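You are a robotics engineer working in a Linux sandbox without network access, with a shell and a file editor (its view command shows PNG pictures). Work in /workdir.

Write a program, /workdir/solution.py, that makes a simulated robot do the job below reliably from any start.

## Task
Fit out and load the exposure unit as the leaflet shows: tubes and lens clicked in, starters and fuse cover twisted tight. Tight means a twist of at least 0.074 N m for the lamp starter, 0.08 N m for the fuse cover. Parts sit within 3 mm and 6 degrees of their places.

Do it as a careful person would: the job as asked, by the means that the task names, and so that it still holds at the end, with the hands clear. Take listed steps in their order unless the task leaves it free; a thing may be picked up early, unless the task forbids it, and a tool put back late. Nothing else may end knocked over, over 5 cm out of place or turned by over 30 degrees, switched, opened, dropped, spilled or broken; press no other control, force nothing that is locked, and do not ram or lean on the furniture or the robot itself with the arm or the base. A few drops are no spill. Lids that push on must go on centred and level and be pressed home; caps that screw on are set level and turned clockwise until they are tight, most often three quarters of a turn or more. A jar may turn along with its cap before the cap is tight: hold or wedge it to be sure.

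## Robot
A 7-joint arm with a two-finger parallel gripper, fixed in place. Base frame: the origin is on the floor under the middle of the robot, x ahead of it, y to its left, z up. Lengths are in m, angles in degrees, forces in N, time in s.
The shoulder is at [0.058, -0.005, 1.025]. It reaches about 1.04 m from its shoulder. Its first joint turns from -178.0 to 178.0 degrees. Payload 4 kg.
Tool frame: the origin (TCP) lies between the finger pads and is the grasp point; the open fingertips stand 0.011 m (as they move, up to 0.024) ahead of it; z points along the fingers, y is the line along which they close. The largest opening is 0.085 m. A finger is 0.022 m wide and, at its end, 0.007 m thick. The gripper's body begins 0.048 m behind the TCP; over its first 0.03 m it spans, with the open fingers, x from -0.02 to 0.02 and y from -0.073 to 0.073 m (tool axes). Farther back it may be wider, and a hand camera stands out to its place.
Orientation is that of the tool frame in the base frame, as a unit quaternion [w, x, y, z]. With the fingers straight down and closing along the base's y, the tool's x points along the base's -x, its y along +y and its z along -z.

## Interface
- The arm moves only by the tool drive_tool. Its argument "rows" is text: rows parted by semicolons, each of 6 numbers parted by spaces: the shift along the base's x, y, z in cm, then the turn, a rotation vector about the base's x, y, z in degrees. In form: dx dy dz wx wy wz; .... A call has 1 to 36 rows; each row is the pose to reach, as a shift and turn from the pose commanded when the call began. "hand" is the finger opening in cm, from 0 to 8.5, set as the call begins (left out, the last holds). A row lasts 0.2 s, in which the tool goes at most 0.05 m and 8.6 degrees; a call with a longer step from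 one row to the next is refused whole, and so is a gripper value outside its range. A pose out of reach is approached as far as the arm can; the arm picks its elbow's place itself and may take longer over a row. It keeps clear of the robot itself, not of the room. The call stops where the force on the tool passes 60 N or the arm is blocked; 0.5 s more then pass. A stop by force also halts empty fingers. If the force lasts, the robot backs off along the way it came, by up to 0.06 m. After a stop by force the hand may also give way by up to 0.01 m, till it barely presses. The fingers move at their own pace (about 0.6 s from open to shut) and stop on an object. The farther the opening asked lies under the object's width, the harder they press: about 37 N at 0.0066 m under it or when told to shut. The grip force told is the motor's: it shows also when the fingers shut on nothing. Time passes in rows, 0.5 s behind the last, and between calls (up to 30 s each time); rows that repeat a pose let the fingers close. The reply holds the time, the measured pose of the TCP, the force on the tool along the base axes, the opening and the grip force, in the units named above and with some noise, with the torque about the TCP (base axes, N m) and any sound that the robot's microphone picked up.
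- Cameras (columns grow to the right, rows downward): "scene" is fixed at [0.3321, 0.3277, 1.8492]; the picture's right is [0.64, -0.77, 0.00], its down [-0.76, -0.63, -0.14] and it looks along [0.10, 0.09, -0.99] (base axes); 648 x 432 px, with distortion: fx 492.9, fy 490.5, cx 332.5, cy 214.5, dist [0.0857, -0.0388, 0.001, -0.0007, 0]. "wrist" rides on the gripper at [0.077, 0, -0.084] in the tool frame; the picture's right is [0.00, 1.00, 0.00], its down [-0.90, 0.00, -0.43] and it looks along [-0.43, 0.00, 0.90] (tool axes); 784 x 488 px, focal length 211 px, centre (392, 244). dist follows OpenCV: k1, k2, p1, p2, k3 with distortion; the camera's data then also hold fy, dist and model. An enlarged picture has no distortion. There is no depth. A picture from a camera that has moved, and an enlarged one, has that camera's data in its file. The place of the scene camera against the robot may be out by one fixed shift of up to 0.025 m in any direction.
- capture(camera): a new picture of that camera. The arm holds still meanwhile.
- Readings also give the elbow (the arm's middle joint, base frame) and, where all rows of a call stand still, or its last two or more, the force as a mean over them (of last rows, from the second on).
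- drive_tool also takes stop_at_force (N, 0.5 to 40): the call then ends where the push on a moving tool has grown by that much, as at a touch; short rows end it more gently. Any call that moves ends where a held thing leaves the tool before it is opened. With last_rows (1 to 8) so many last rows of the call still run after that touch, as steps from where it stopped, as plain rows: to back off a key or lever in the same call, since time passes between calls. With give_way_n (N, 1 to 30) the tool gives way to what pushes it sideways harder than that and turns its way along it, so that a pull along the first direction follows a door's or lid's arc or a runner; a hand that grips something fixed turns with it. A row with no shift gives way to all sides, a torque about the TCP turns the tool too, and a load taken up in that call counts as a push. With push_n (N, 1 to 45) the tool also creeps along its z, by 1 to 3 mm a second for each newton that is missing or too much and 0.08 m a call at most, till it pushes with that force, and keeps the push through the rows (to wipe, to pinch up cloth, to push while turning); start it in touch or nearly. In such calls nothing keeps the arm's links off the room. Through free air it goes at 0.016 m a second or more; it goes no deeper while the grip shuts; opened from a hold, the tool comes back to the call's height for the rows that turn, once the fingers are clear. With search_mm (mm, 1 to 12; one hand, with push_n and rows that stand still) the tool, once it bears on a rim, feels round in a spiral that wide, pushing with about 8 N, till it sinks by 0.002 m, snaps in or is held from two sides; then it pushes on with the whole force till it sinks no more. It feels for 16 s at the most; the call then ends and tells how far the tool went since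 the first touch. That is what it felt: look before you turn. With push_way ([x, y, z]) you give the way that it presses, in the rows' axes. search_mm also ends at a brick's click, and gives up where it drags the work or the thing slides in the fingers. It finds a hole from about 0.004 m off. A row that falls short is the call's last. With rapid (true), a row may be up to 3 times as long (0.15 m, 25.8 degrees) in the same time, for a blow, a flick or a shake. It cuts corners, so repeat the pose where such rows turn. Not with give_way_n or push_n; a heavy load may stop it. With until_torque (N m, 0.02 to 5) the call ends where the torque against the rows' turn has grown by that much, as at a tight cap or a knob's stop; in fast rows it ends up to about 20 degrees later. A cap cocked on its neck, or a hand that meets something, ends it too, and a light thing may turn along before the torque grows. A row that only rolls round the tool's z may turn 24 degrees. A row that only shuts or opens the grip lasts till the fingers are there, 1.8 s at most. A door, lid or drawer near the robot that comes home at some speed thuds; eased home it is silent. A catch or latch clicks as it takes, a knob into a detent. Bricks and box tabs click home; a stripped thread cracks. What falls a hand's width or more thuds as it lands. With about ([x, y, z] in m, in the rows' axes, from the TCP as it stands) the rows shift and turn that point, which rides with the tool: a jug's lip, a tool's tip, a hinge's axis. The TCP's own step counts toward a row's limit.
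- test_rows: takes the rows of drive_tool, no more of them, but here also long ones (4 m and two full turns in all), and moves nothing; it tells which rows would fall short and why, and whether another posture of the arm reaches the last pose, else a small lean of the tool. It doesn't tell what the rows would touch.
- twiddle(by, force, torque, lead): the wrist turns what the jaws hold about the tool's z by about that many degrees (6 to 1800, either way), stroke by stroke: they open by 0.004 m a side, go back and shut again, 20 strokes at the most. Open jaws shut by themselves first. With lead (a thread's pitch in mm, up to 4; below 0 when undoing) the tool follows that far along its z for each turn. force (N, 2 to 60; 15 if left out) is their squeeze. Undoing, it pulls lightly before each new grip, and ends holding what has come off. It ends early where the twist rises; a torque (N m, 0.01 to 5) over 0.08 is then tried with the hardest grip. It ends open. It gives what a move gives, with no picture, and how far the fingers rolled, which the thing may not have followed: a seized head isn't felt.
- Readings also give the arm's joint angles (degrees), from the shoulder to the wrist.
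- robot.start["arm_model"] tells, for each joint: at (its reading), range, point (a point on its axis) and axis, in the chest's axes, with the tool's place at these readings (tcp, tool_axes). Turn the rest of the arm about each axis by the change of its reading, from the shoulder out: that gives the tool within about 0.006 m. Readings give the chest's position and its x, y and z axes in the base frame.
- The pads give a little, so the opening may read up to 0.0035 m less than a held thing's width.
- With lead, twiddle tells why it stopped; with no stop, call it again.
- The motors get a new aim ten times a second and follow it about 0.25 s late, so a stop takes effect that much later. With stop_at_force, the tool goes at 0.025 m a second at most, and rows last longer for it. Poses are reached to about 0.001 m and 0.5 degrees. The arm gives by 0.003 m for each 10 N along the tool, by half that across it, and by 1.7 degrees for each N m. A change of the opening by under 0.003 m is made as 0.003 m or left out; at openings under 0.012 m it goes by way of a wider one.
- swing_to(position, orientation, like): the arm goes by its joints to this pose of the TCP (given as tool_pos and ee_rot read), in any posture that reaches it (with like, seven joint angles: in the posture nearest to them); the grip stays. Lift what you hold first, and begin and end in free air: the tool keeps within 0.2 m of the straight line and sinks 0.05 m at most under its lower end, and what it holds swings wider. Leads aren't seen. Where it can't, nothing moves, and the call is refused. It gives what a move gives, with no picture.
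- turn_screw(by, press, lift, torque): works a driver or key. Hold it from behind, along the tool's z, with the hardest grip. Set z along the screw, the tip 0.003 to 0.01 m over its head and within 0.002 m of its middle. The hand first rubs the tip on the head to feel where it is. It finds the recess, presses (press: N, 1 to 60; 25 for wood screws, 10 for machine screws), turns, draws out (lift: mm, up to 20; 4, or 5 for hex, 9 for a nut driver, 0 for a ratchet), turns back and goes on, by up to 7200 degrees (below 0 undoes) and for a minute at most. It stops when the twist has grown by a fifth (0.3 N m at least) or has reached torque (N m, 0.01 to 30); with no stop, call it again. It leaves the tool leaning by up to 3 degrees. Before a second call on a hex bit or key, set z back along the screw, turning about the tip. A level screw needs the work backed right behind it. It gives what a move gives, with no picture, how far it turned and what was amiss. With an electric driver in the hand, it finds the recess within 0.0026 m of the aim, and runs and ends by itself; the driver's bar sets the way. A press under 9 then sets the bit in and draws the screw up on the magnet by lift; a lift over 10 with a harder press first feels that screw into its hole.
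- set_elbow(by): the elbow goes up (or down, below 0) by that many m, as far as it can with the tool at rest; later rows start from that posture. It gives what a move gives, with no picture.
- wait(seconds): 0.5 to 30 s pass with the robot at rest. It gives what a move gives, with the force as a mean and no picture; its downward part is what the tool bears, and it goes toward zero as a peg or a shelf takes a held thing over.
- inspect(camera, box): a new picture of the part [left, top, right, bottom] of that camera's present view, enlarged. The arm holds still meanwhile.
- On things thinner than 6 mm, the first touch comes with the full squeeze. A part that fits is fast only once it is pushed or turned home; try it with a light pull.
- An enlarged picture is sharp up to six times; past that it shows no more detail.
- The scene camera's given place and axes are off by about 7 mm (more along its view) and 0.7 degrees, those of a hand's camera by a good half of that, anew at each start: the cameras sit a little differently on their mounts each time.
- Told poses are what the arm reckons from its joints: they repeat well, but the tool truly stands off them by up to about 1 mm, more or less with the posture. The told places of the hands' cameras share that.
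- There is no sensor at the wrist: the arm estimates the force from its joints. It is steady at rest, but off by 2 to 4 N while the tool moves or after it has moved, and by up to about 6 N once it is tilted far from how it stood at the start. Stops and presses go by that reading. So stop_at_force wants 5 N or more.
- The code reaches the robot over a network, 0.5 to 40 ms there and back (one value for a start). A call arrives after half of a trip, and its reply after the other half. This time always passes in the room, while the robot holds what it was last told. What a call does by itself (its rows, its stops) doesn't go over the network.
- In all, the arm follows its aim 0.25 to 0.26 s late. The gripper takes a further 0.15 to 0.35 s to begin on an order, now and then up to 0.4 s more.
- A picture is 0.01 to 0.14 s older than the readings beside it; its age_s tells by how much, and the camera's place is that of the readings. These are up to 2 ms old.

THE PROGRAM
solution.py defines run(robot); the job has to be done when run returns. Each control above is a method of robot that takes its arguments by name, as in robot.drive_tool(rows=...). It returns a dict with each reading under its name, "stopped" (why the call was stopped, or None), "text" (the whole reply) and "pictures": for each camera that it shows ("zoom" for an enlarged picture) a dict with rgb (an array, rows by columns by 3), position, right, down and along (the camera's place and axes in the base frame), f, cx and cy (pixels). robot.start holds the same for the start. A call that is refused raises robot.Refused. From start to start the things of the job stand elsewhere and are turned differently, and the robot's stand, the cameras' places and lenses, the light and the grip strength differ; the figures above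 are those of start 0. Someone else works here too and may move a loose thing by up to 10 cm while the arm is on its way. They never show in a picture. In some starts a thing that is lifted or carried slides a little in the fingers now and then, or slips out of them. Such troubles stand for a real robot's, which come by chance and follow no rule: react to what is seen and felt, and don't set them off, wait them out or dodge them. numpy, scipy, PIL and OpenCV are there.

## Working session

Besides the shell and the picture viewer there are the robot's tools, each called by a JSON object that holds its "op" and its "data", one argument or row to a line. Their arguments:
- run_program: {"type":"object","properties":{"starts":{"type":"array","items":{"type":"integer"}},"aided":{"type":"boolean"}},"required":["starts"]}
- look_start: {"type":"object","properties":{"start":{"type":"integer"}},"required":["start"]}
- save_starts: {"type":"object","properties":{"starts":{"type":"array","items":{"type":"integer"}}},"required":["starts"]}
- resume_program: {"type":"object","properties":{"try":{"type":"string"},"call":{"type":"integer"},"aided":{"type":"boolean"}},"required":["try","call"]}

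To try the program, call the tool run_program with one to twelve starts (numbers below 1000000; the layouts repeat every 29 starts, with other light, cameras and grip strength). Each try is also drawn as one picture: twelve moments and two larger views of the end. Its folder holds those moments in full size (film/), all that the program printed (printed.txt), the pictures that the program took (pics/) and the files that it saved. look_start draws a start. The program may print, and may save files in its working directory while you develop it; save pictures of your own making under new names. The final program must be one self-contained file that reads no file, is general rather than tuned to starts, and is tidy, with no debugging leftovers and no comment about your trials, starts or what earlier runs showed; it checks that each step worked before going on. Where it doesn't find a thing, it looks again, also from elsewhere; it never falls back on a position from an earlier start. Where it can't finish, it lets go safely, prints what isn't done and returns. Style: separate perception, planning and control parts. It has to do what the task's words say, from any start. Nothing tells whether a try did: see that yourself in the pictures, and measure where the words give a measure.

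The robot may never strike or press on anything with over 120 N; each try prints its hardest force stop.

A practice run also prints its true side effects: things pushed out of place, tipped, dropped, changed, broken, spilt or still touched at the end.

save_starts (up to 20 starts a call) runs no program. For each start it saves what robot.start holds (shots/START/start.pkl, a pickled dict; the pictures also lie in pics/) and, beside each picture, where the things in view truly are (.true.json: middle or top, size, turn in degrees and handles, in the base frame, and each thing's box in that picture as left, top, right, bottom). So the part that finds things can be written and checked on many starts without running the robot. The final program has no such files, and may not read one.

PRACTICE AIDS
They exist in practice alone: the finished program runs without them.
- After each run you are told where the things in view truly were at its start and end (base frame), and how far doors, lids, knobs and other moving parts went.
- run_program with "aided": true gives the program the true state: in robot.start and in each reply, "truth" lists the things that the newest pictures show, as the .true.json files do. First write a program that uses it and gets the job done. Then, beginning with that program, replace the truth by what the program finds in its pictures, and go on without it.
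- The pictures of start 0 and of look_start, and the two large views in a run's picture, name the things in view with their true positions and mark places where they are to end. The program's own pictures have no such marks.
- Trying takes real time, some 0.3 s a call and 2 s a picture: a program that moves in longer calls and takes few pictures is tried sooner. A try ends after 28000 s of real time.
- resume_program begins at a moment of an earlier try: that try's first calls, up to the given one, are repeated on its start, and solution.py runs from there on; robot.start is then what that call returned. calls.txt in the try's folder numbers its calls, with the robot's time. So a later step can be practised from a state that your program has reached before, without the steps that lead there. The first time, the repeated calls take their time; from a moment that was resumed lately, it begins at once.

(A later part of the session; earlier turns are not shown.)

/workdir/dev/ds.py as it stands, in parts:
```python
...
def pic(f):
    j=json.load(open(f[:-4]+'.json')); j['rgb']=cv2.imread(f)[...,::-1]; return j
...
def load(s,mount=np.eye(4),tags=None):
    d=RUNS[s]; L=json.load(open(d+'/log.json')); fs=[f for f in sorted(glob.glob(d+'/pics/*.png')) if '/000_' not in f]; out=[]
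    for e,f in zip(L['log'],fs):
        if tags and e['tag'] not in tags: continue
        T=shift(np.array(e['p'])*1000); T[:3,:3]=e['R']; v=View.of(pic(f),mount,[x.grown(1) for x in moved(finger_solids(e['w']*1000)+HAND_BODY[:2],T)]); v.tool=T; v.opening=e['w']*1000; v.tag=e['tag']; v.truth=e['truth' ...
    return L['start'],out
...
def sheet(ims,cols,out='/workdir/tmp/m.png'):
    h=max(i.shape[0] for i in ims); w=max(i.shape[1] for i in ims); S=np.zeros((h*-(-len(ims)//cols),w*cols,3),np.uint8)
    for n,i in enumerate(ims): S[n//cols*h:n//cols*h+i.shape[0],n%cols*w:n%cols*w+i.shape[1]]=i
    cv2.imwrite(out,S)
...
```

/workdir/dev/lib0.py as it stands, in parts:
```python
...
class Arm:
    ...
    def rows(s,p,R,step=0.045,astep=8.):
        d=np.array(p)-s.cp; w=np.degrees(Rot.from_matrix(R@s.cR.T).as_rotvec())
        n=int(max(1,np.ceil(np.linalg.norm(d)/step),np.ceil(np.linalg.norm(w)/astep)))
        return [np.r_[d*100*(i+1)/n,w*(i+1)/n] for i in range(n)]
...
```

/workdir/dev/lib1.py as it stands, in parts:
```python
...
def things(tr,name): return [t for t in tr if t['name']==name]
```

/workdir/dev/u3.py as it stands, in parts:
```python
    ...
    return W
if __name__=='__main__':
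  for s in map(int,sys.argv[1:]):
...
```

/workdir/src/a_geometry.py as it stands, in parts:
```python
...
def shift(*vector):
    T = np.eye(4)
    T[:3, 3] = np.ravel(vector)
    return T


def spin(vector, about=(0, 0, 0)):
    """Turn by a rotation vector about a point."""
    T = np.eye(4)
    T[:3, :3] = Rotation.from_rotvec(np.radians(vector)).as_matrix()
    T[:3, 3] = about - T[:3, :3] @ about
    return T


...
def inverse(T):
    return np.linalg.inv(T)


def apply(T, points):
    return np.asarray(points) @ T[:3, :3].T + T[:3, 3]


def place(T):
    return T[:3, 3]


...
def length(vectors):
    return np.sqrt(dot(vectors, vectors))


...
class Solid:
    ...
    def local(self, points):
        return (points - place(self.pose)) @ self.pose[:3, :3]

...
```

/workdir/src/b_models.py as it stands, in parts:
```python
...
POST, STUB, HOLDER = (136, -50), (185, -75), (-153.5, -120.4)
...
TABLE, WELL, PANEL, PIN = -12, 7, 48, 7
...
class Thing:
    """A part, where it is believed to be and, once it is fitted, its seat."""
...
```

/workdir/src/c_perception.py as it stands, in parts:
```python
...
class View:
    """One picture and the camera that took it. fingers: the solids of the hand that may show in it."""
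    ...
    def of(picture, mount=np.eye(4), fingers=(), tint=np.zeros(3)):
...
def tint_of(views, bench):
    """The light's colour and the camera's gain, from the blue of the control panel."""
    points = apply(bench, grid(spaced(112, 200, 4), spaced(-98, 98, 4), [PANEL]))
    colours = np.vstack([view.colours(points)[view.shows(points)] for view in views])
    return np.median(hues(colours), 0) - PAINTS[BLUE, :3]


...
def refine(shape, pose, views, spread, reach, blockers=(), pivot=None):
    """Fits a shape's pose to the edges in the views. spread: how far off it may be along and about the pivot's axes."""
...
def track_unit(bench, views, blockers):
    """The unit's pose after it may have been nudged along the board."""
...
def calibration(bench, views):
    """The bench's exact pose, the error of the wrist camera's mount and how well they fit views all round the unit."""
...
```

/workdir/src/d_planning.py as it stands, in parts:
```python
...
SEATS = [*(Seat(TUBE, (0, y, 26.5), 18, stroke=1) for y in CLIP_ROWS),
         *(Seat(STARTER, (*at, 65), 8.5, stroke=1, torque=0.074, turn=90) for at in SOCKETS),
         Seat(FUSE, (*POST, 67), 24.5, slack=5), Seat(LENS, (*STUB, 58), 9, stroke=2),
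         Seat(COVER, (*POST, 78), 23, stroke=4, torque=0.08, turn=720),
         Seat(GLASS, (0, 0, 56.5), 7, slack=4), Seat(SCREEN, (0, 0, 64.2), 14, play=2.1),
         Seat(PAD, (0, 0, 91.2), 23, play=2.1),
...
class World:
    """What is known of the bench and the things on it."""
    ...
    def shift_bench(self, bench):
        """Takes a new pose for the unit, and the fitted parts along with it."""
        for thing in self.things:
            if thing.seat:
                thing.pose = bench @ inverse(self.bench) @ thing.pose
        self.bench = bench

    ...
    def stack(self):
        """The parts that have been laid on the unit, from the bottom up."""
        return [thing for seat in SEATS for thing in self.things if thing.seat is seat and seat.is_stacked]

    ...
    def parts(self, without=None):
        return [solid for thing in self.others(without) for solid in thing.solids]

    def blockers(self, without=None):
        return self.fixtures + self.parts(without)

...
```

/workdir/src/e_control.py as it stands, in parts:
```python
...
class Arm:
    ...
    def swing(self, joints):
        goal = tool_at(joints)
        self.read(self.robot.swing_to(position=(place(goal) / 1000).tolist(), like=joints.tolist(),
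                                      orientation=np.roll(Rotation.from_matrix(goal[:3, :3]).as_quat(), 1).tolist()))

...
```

```bash
cd /workdir/dev; export OMP_NUM_THREADS=1 OPENBLAS_NUM_THREADS=1; cat > t96.py <<'EOF'
from ds import *
case={400:(464,407),401:(499,372),402:(500,443),403:(534,266),404:(534,337),405:(500,443),406:(570,514),407:(535,478),408:(535,407),409:(499,442),410:(535,407),411:(535,478)}
A=[];B=[]
for s,c in case.items():
    bench=shift(c[0],c[1],752)@spin(Z*-45)@shift(-51,0,0)
    fs=[f for f in sorted(glob.glob('/workdir/runs/038_start%d/pics/*.png'%s)) if '/000_' not in f]
    post=apply(bench,[*POST,72]); unit=apply(bench,[55,0,PANEL]); rows=[]
    for f in fs:
        j=json.load(open(f[:-4]+'.json')); eye=np.array(j['position'])*1000
        def px(P):
            d=P-eye; z=d@j['along']; return np.array([d@j['right'],d@j['down']])/z*j['f']+[j['cx'],j['cy']], z
        rows.append((f,px(post),px(unit),j['f'],eye))
    h,w=cv2.imread(fs[0]).shape[:2]; mid=np.array([w,h])/2
    # all-round views: six in a row about 270 mm from the unit's middle
    d=[length(r[4]-unit) for r in rows]; ok=[abs(d[k]-280)<75 and length(rows[k][2][0]-mid)<130 for k in range(len(rows))]
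    runs=[k for k in range(20,len(rows)-5) if all(ok[k:k+6])]
    k=runs[-1]+3
    near=[n for n,r in enumerate(rows[:k]) if length(r[1][0]-mid)<90 and r[3]>700 and length(r[4]-post)<200]
    groups=[n for n in near if n+1 not in near]
    print(s,len(fs),'round',runs,'post',near)
    im=cv2.imread(fs[k]); im=(255*(im/255.)**0.7).astype(np.uint8); im=cv2.resize(im,(480,300)); cv2.putText(im,'%d #%d'%(s,k),(3,16),0,0.6,(0,0,255),2); A.append(im)
    if groups:
        im=cv2.imread(fs[groups[0]]); im=(255*(im/255.)**0.7).astype(np.uint8); im=cv2.resize(im,(360,225)); cv2.putText(im,'%d #%d'%(s,groups[0]),(3,16),0,0.6,(0,0,255),2); B.append(im)
sheet(A,3,'/workdir/tmp/ma.png'); sheet(B,4,'/workdir/tmp/mb.png')
EOF
python t96.py
```

```text
400 215 round [162, 163, 164] post [141, 161]
401 193 round [140, 141, 142] post [121, 122, 139]
402 208 round [155, 156, 157] post [133, 134, 146, 153, 154]
403 196 round [143, 144, 145] post [127, 128, 142]
404 183 round [130, 131, 132] post [114, 115, 129]
405 186 round [133, 134, 135] post [118, 131, 132]
406 207 round [131, 173, 174, 175, 176, 177] post [114, 128]
407 184 round [131, 132, 133] post [116, 130]
408 207 round [154, 155, 156] post [123, 124, 153]
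409 235 round [135] post [115, 132]
410 189 round [136, 137, 138] post [118, 135]
411 218 round [157] post [136, 137, 154]
```

View /workdir/tmp/ma.png

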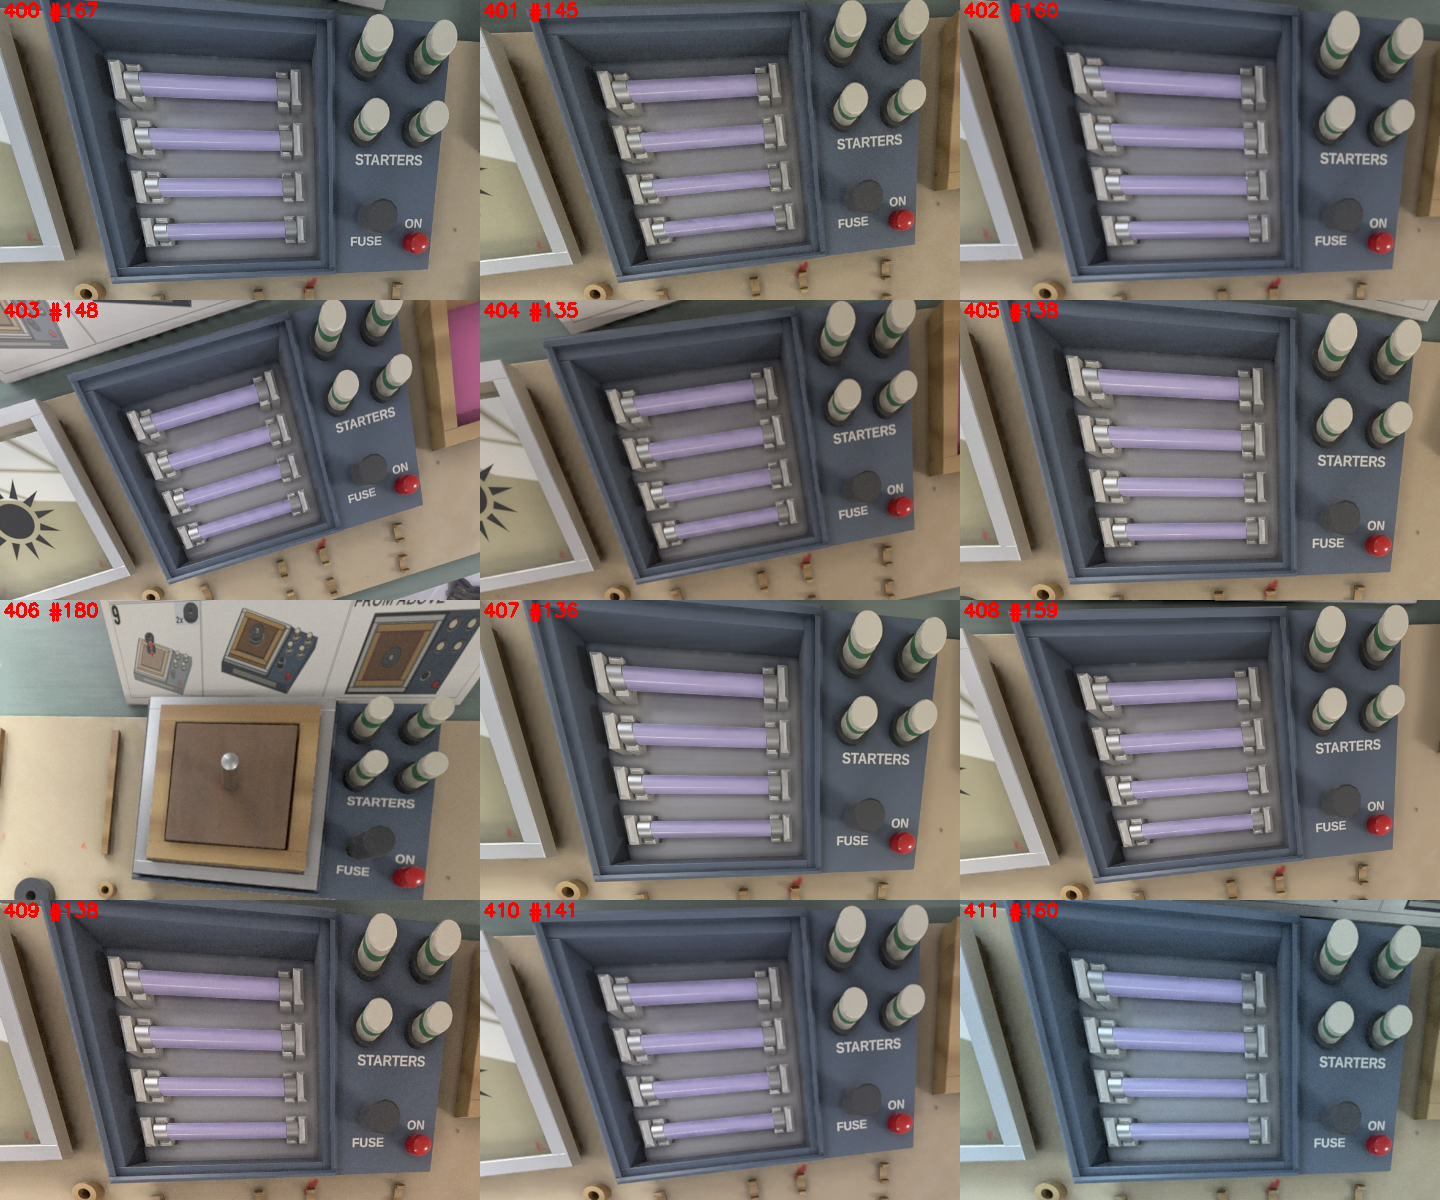

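View /workdir/tmp/mb.png

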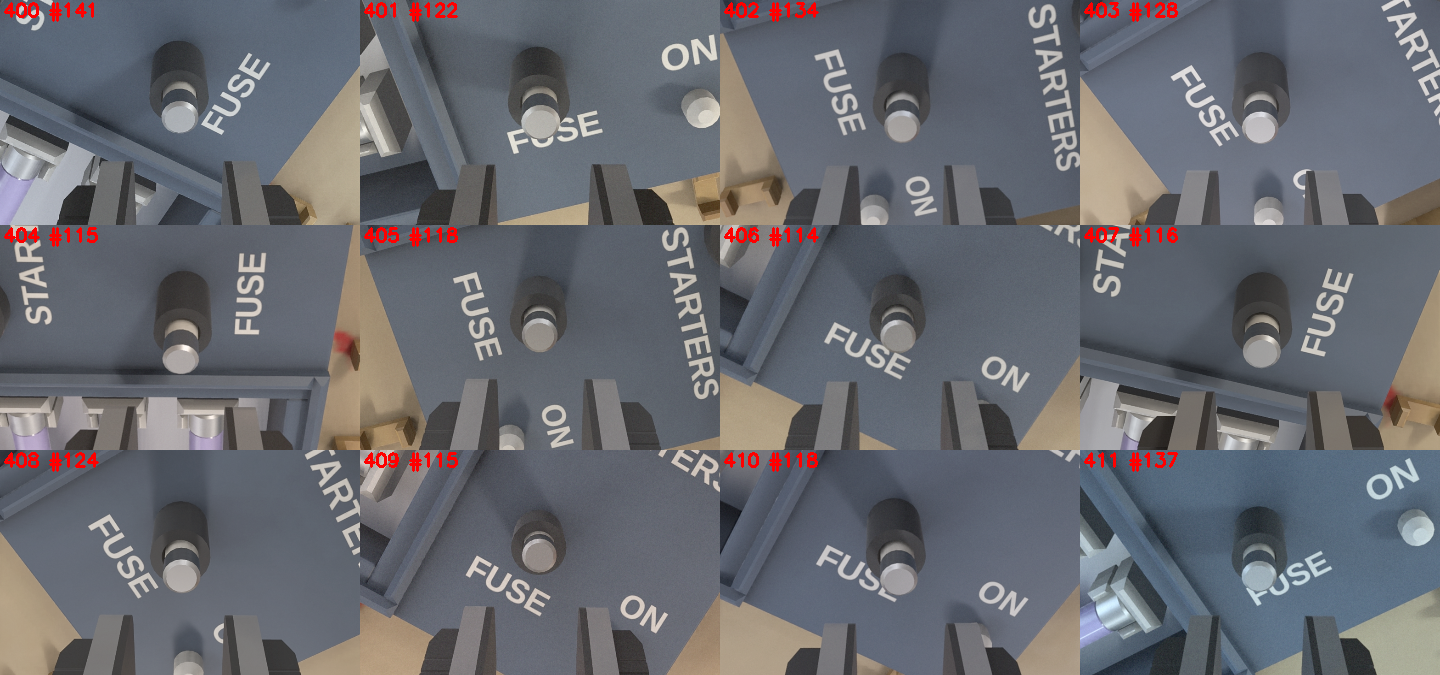

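```bash
cd /workdir/dev; export OMP_NUM_THREADS=1 OPENBLAS_NUM_THREADS=1; cat > t97.py <<'EOF'
from ds import *
def strip(s,ks,out,cols=8,size=(200,125)):
    fs=[f for f in sorted(glob.glob('/workdir/runs/038_start%d/pics/*.png'%s)) if '/000_' not in f]; A=[]
    for k in ks:
        im=cv2.imread(fs[k]); im=(255*(im/255.)**0.7).astype(np.uint8); im=cv2.resize(im,size,interpolation=cv2.INTER_AREA); cv2.putText(im,'%d'%k,(3,14),0,0.5,(0,0,255),2); A.append(im)
    sheet(A,cols,out)
if __name__=='__main__':
    strip(406,[134]+list(range(137,207)),'/workdir/tmp/ma.png')
    strip(409,range(141,235),'/workdir/tmp/mb.png',9,(180,112))
EOF
python t97.py
```

```text
(no output)
```

View /workdir/tmp/ma.png

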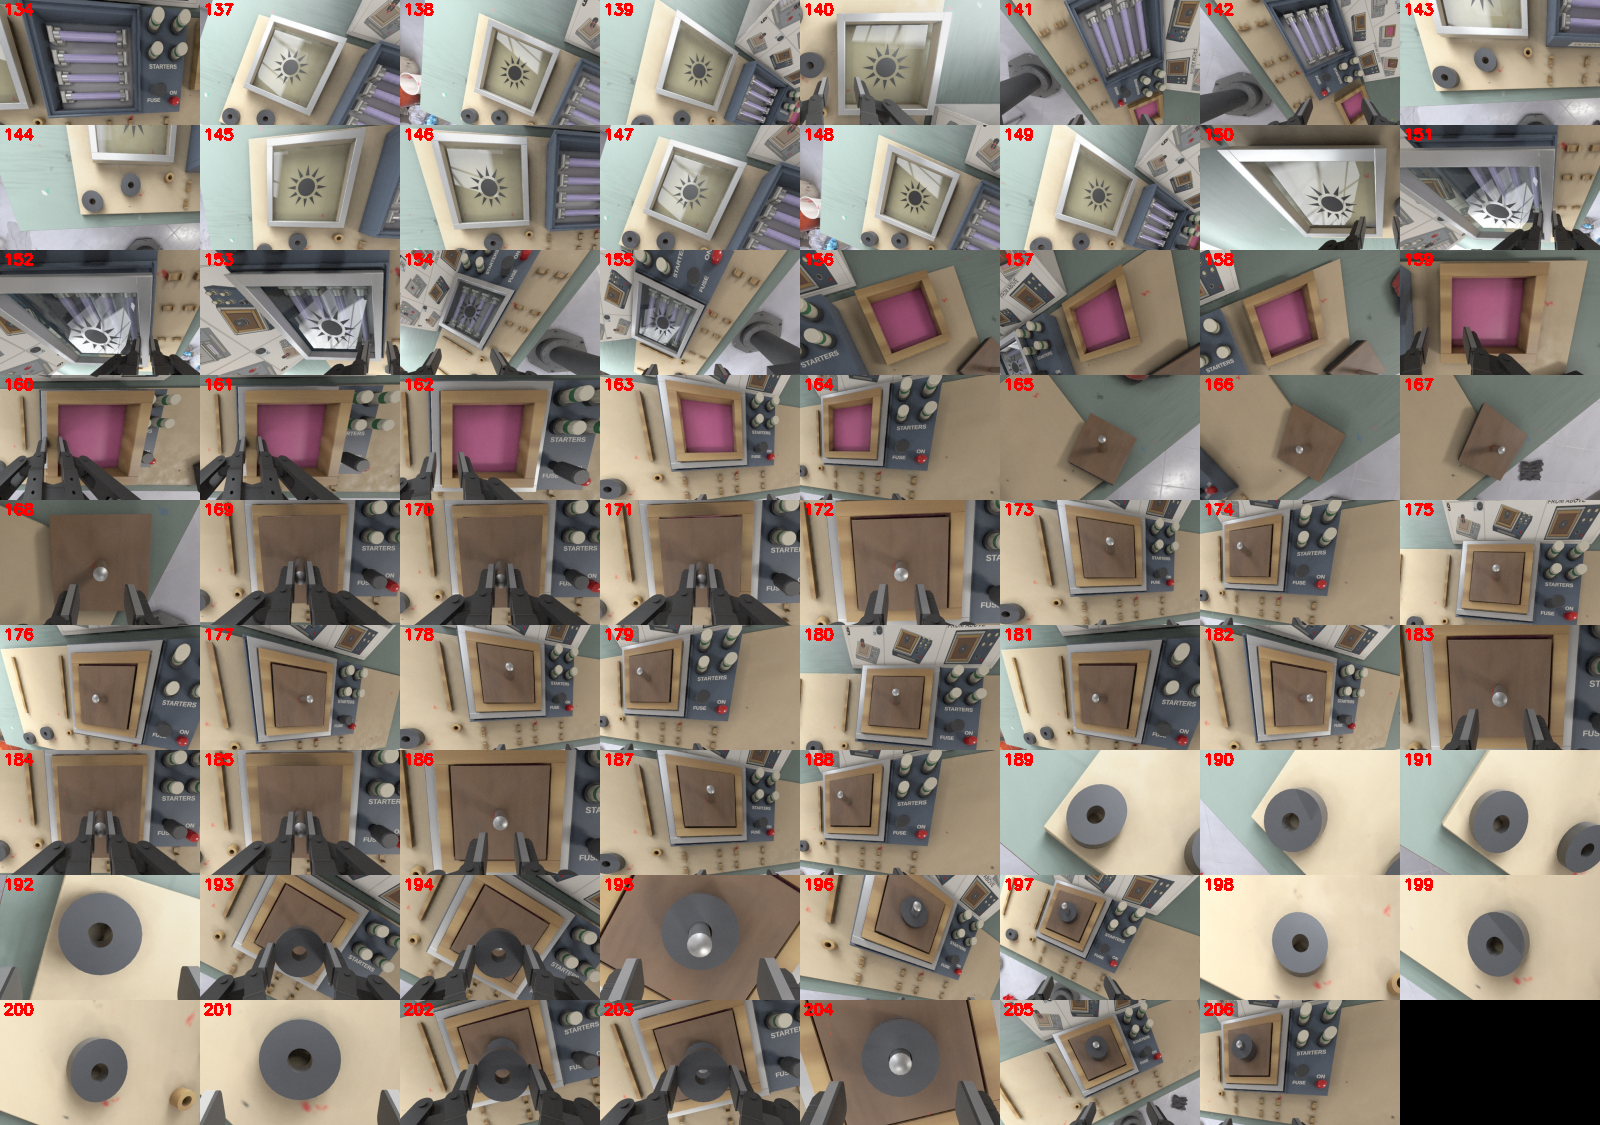

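View /workdir/tmp/mb.png

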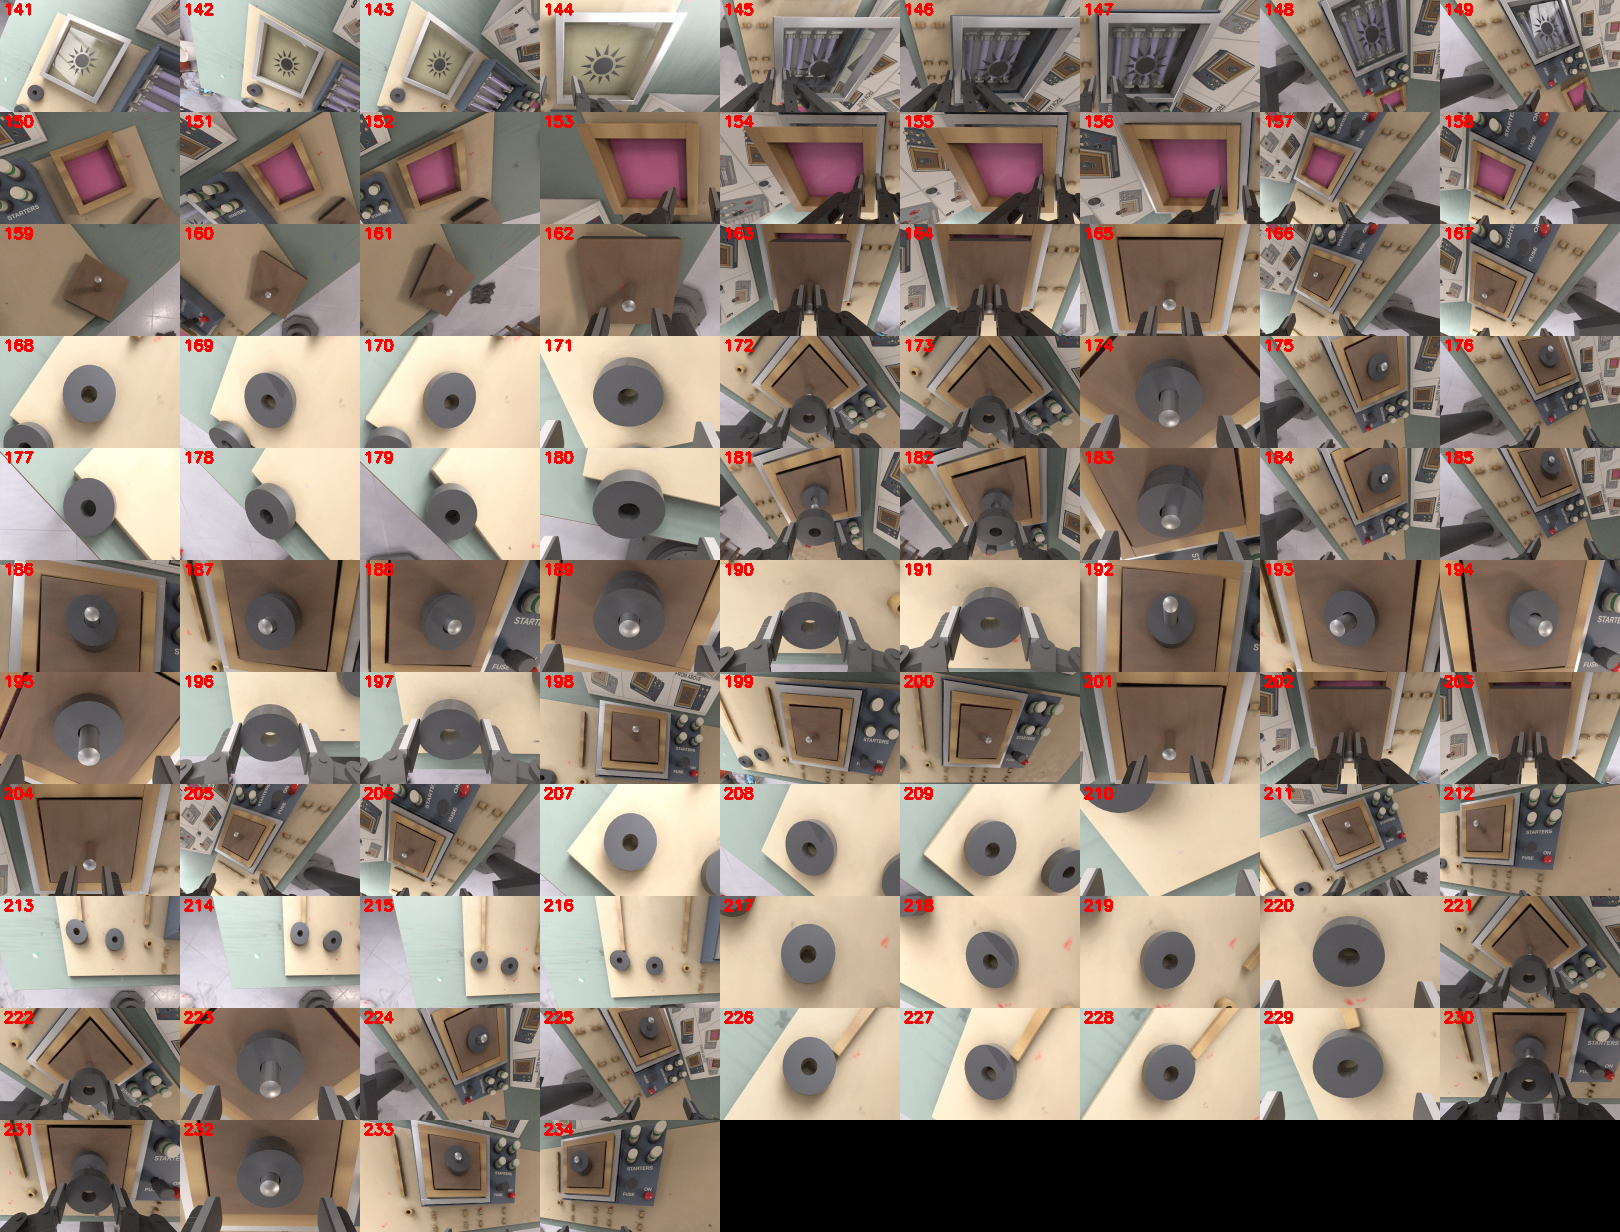

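```bash
cd /workdir/dev; export OMP_NUM_THREADS=1 OPENBLAS_NUM_THREADS=1; cat > t98.py <<'EOF'
from ds import *
case={400:(464,407),401:(499,372),402:(500,443),403:(534,266),404:(534,337),405:(500,443),406:(570,514),407:(535,478),408:(535,407),409:(499,442),410:(535,407),411:(535,478)}
A=[]
for s,c in case.items():
    bench=shift(c[0],c[1],752)@spin(Z*-45)@shift(-51,0,0)
    fs=[f for f in sorted(glob.glob('/workdir/runs/038_start%d/pics/*.png'%s)) if '/000_' not in f]
    E=np.array([np.array(json.load(open(f[:-4]+'.json'))['position'])*1000 for f in fs]); L=apply(inverse(bench),E)
    chk=[k for k in range(10,len(fs)-1) if length(L[k]-[-10,-90,310])<25 and length(L[k+1]-[110,-90,310])<25]
    rec=[k for k in chk if k+3<len(fs) and abs(L[k+2,2]-290)<8 and abs(L[k+3,2]-290)<8 ]
    print(s,'checks',chk,'recoveries',rec,flush=True)
    for k in rec:
        for n in (k-3,k-2,k-1,k,k+2,k+3,k+4,k+5):
            im=cv2.imread(fs[n]); im=(255*(im/255.)**0.7).astype(np.uint8); im=cv2.resize(im,(220,137),interpolation=cv2.INTER_AREA); cv2.putText(im,'%d #%d'%(s,n),(3,14),0,0.5,(0,0,255),2); A.append(im)
print(len(A)//8)
h=-(-len(A)//16)*8
sheet(A[:h],8,'/workdir/tmp/ma.png'); sheet(A[h:],8,'/workdir/tmp/mb.png')
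EOF
python t98.py
```

```text
400 checks [110, 162, 177, 186, 195, 204, 213] recoveries [110]
401 checks [140, 155, 164, 173, 182, 191] recoveries []
402 checks [30, 59, 155, 170, 179, 188, 197, 206] recoveries []
403 checks [143, 158, 167, 176, 185, 194] recoveries []
404 checks [130, 145, 154, 163, 172, 181] recoveries []
405 checks [133, 148, 157, 166, 175, 184] recoveries []
406 checks [129, 141, 154, 163, 173, 178, 187, 196, 205] recoveries [141]
407 checks [131, 146, 155, 164, 173, 182] recoveries []
408 checks [154, 169, 178, 187, 196, 205] recoveries []
409 checks [133, 148, 157, 166, 175, 184, 205, 211, 224, 233] recoveries []
410 checks [136, 151, 160, 169, 178, 187] recoveries []
411 checks [47, 155, 170, 176, 189, 198, 207, 216] recoveries []
2
```

```bash
cd /workdir/dev; export OMP_NUM_THREADS=1 OPENBLAS_NUM_THREADS=1; cat > t98.py <<'EOF'
from ds import *
case={400:(464,407),401:(499,372),402:(500,443),403:(534,266),404:(534,337),405:(500,443),406:(570,514),407:(535,478),408:(535,407),409:(499,442),410:(535,407),411:(535,478)}
extra={400:[110],402:[30,59],406:[141,178],409:[211],411:[47,176]}
A=[]
for s,ks in extra.items():
    fs=[f for f in sorted(glob.glob('/workdir/runs/038_start%d/pics/*.png'%s)) if '/000_' not in f]
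    for k in ks:
        for n in (k-4,k-3,k-2,k-1,k,k+2,k+3,k+4):
            im=cv2.imread(fs[n]); im=(255*(im/255.)**0.7).astype(np.uint8); im=cv2.resize(im,(240,150),interpolation=cv2.INTER_AREA); cv2.putText(im,'%d #%d'%(s,n),(3,14),0,0.5,(0,0,255),2); A.append(im)
        C=[l.split() for l in open('/workdir/runs/038_start%d/calls.txt'%s)]; P=[i for i,l in enumerate(C) if l[-1]=='inspect']
        print(s,k,'last picture call',C[P[k-1]][:2],'check call',C[P[k]][:2],'calls between',P[k]-P[k-1]-1)
sheet(A,8,'/workdir/tmp/ma.png')
EOF
python t98.py
```

```text
400 110 last picture call ['376', '644.8'] check call ['380', '651.8'] calls between 3
402 30 last picture call ['83', '153.9'] check call ['85', '156.7'] calls between 1
402 59 last picture call ['191', '327.8'] check call ['193', '331.0'] calls between 1
406 141 last picture call ['511', '891.5'] check call ['520', '906.0'] calls between 8
406 178 last picture call ['618', '1065.0'] check call ['620', '1069.5'] calls between 1
409 211 last picture call ['713', '1224.4'] check call ['717', '1230.2'] calls between 3
411 47 last picture call ['149', '263.4'] check call ['151', '265.8'] calls between 1
411 176 last picture call ['618', '1060.9'] check call ['625', '1073.9'] calls between 6
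```

View /workdir/tmp/ma.png

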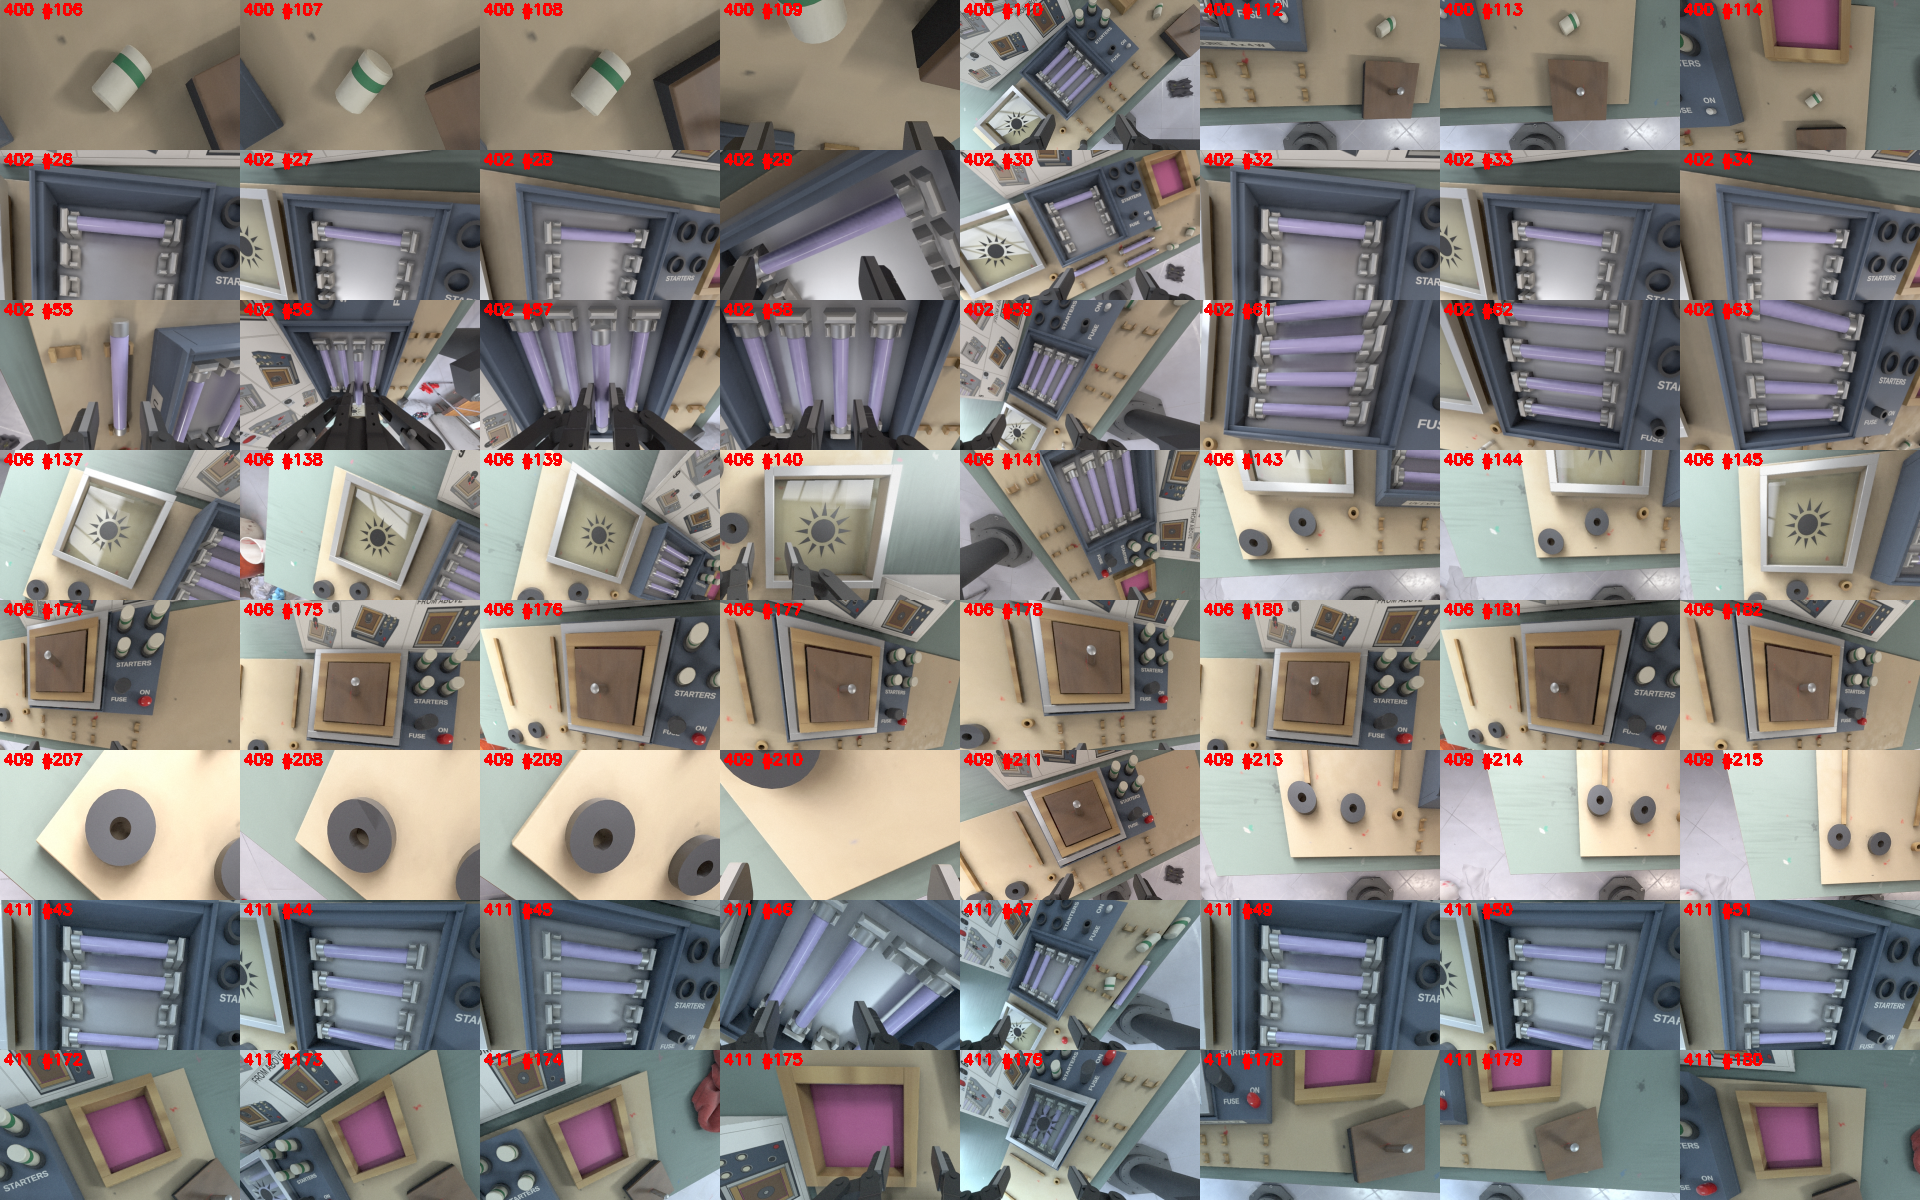

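```bash
cd /workdir/dev; export OMP_NUM_THREADS=1 OPENBLAS_NUM_THREADS=1; grep -n -A12 "^def calibration\|^def seat_seen\|def of(" ../src/c_perception.py ../src/a_geometry.py | cut -c1-170; cat > t99.py <<'EOF'
from ds import *
case={400:(464,407),401:(499,372),402:(500,443),403:(534,266),404:(534,337),405:(500,443),406:(570,514),407:(535,478),408:(535,407),409:(499,442),410:(535,407),411:(535,478)}
rnd={400:162,401:140,402:155,403:143,404:130,405:133,406:129,407:131,408:154,409:133,410:136,411:155}
for s,c in case.items():
    bench=shift(c[0],c[1],752)@spin(Z*-45)@shift(-51,0,0)
    fs=[f for f in sorted(glob.glob('/workdir/runs/038_start%d/pics/*.png'%s)) if '/000_' not in f]
    V=[View.of(pic(f)) for f in fs[3:9]]
    bench,mount,fit=calibration(bench,V)
    for v in V: v.camera=v.camera@mount
    tint=tint_of(V,bench); get=lambda F:[View.of(pic(f),mount,[],tint) for f in F]
    w=World(bench)
    for seat in SEATS:
        t=Thing(seat.kind,bench@seat.pose); t.seat=seat
        if not seat.is_stacked: w.things.append(t)
    w.shift_bench(track_unit(w.bench,get(fs[rnd[s]+2:rnd[s]+8]),w.parts()))
    for seat in SEATS:
        if seat.is_stacked: t=Thing(seat.kind,w.bench@seat.pose); t.seat=seat; w.things.append(t)
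    views=get(fs[-2:]); out=[]
    for _ in range(2):
        for t in w.stack(): t.pose=refine(t.kind.shape,t.pose,views,(2,2,0.05,0.02,0.02,1),3.5,w.blockers(t))
    print(s,'fit %.2f'%fit,'well',place(w.bench)[:2].round(1),' '.join('%s %s=%.1f'%(t.kind.name[:4],w.local(place(t.pose))[:2].round(1),length(w.local(place(t.pose))[:2])) for t in w.stack()),flush=True)
EOF
python t99.py
```

```text
../src/c_perception.py:20:    def of(picture, mount=np.eye(4), fingers=(), tint=np.zeros(3)):
../src/c_perception.py-21-        rgb, focal, centre = picture['rgb'], picture['f'], (picture['cx'], picture['cy'])
../src/c_perception.py-22-        if 'dist' in picture:
../src/c_perception.py-23-            lens = np.array([[focal, 0, centre[0]], [0, picture.get('fy', focal), centre[1]], [0, 0, 1]])
../src/c_perception.py-24-            plain = np.array([[focal, 0, centre[0]], [0, focal, centre[1]], [0, 0, 1]])
../src/c_perception.py-25-            rgb = cv2.undistort(np.ascontiguousarray(rgb), lens, np.array(picture['dist'], float), None, plain)
../src/c_perception.py-26-        told = frame(picture['right'], picture['down'], picture['along'], np.array(picture['position']) * 1000)
../src/c_perception.py-27-        return View(rgb, focal, centre, told @ mount, fingers, tint)
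../src/c_perception.py-28-
../src/c_perception.py-29-    def window(self, point, radius, pixel):
../src/c_perception.py-30-        """The neighbourhood of a point, resampled to pixels of the given size."""
../src/c_perception.py-31-        zoom, half = 1 / (pixel * self.scale(point)), int(radius / pixel)
../src/c_perception.py-32-        corner = self.project(point) * zoom - half
--
../src/c_perception.py:231:def calibration(bench, views):
../src/c_perception.py-232-    """The bench's exact pose, the error of the wrist camera's mount and how well they fit views all round the unit."""
../src/c_perception.py-233-    starts = [shift(offset) @ bench for offset in [0 * Z, *grid(*[[-13, 13]] * 3)]]
../src/c_perception.py-234-    sightings = [max((locate_unit(start, [view], 12) for start in starts), key=lambda fit: support(UNIT, fit, [view]))
../src/c_perception.py-235-                 for view in views]
../src/c_perception.py-236-    for _ in range(2):
../src/c_perception.py-237-        supports = np.array([support(UNIT, seen, [view])[0] for seen, view in zip(sightings, views)])
../src/c_perception.py-238-        good = np.flatnonzero(supports >= 0.8 * np.median(supports))
../src/c_perception.py-239-        bench, mount = adjust(bench, [views[k] for k in good], [sightings[k] for k in good])
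../src/c_perception.py-240-        expected = [view.camera @ inverse(view.camera @ mount) @ bench for view in views]
../src/c_perception.py-241-        sightings = [locate_unit(pose, [view], 2) for pose, view in zip(expected, views)]
../src/c_perception.py-242-    return bench, mount, np.median([support(UNIT, pose, [view])[0] for pose, view in zip(expected, views)])
../src/c_perception.py-243-
--
../src/c_perception.py:454:def seat_seen(seat, world, views):
../src/c_perception.py-455-    """The pose of a seat as the views have it: on the unit or, for a weight, on the pad's pin."""
../src/c_perception.py-456-    if seat.kind is RING:
../src/c_perception.py-457-        pad = next(thing for thing in world.things if thing.kind is PAD)
../src/c_perception.py-458-        pose = refine(PAD.shape, pad.pose, views, (1, 1, 0.05, 0.05, 0.05, 1), 2.5, world.parts(pad))
../src/c_perception.py-459-        return shift((place(pose) - place(world.bench)) * [1, 1, 0]) @ world.bench @ seat.pose
../src/c_perception.py-460-    if seat.kind.square:
../src/c_perception.py-461-        return world.bench @ seat.pose
../src/c_perception.py-462-    return refine(UNIT, world.bench, views, (0.5, 0.5, 0.5, 0.05, 0.05, 0.1), 1.5, world.parts()) @ seat.pose
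../src/c_perception.py-463-
../src/c_perception.py-464-
../src/c_perception.py-465-def outline_of(kind, pose, margin):
../src/c_perception.py-466-    """Points that a picture must take in to show a part and a margin round it."""
400 fit 0.77 well [428.9 442.8] glas [-0.7 -0. ]=0.7 coat [0.3 0.1]=0.3 pres [-0.3  0.7]=0.7 ring [-0.1  1.1]=1.1 ring [-0.2  1.5]=1.6
401 fit 0.65 well [462.8 407.9] glas [-0.6 -0.3]=0.7 coat [0.4 0.5]=0.7 pres [-0.2  1.5]=1.5 ring [-0.2 -2.1]=2.1 ring [-0.1  2.3]=2.3
402 fit 0.73 well [462.7 480.1] glas [ 0.1 -0.4]=0.4 coat [-0.1  1.1]=1.1 pres [ 0.1 -0.2]=0.2 ring [0.2 0.7]=0.7 ring [-0.5 -0.1]=0.5
403 fit 0.76 well [497.7 302.1] glas [ 0.7 -0.1]=0.7 coat [-0.3 -0.6]=0.7 pres [-0.8 -0.9]=1.2 ring [-0.9 -0.9]=1.3 ring [-0.8  0. ]=0.8
404 fit 0.71 well [499.  372.6] glas [ 0.2 -0.3]=0.4 coat [ 0.3 -0. ]=0.3 pres [-0.3  0.7]=0.7 ring [0.7 0. ]=0.7 ring [-0.2  1.6]=1.6
405 fit 0.76 well [464. 479.] glas [-0.5  0.5]=0.7 coat [ 0.3 -0.2]=0.3 pres [-0.5 -0.3]=0.6 ring [-0.7 -0.3]=0.7 ring [-0.6  0.7]=0.9
406 fit 0.70 well [534.3 549.6] glas [-0.  0.]=0.1 coat [0.1 0.4]=0.4 pres [-0.2  0.9]=0.9 ring [0.4 1.2]=1.3 ring [-0.1  1.5]=1.5
407 fit 0.80 well [497.8 515. ] glas [-0.3 -0.1]=0.3 coat [-0.6 -0.3]=0.7 pres [-1.2 -0.4]=1.3 ring [-0.6 -0.7]=0.9 ring [-0.8  0.6]=1.0
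408 fit 0.81 well [498.5 443. ] glas [-0.4  0. ]=0.4 coat [-0.7 -0.1]=0.8 pres [-0.  -0.1]=0.1 ring [0.  0.9]=0.9 ring [-0.   0.8]=0.8
409 fit 0.65 well [462.6 477.4] glas [-0.5 -0.7]=0.9 coat [-0.8  1.1]=1.4 pres [0.  0.6]=0.6 ring [0.4 0.1]=0.4 ring [0.6 1. ]=1.2
410 fit 0.70 well [499.2 445. ] glas [-0.   0.1]=0.1 coat [-0.3  0.4]=0.5 pres [-1.1  0.6]=1.3 ring [-0.7  1.1]=1.3 ring [-2.   1.6]=2.6
411 fit 0.67 well [499.8 514.7] glas [1.  0.4]=1.1 coat [-0.1 -0.2]=0.2 pres [-1.1  0.9]=1.4 ring [-1.  -3.3]=3.5 ring [-1.3  1.5]=2.0
```

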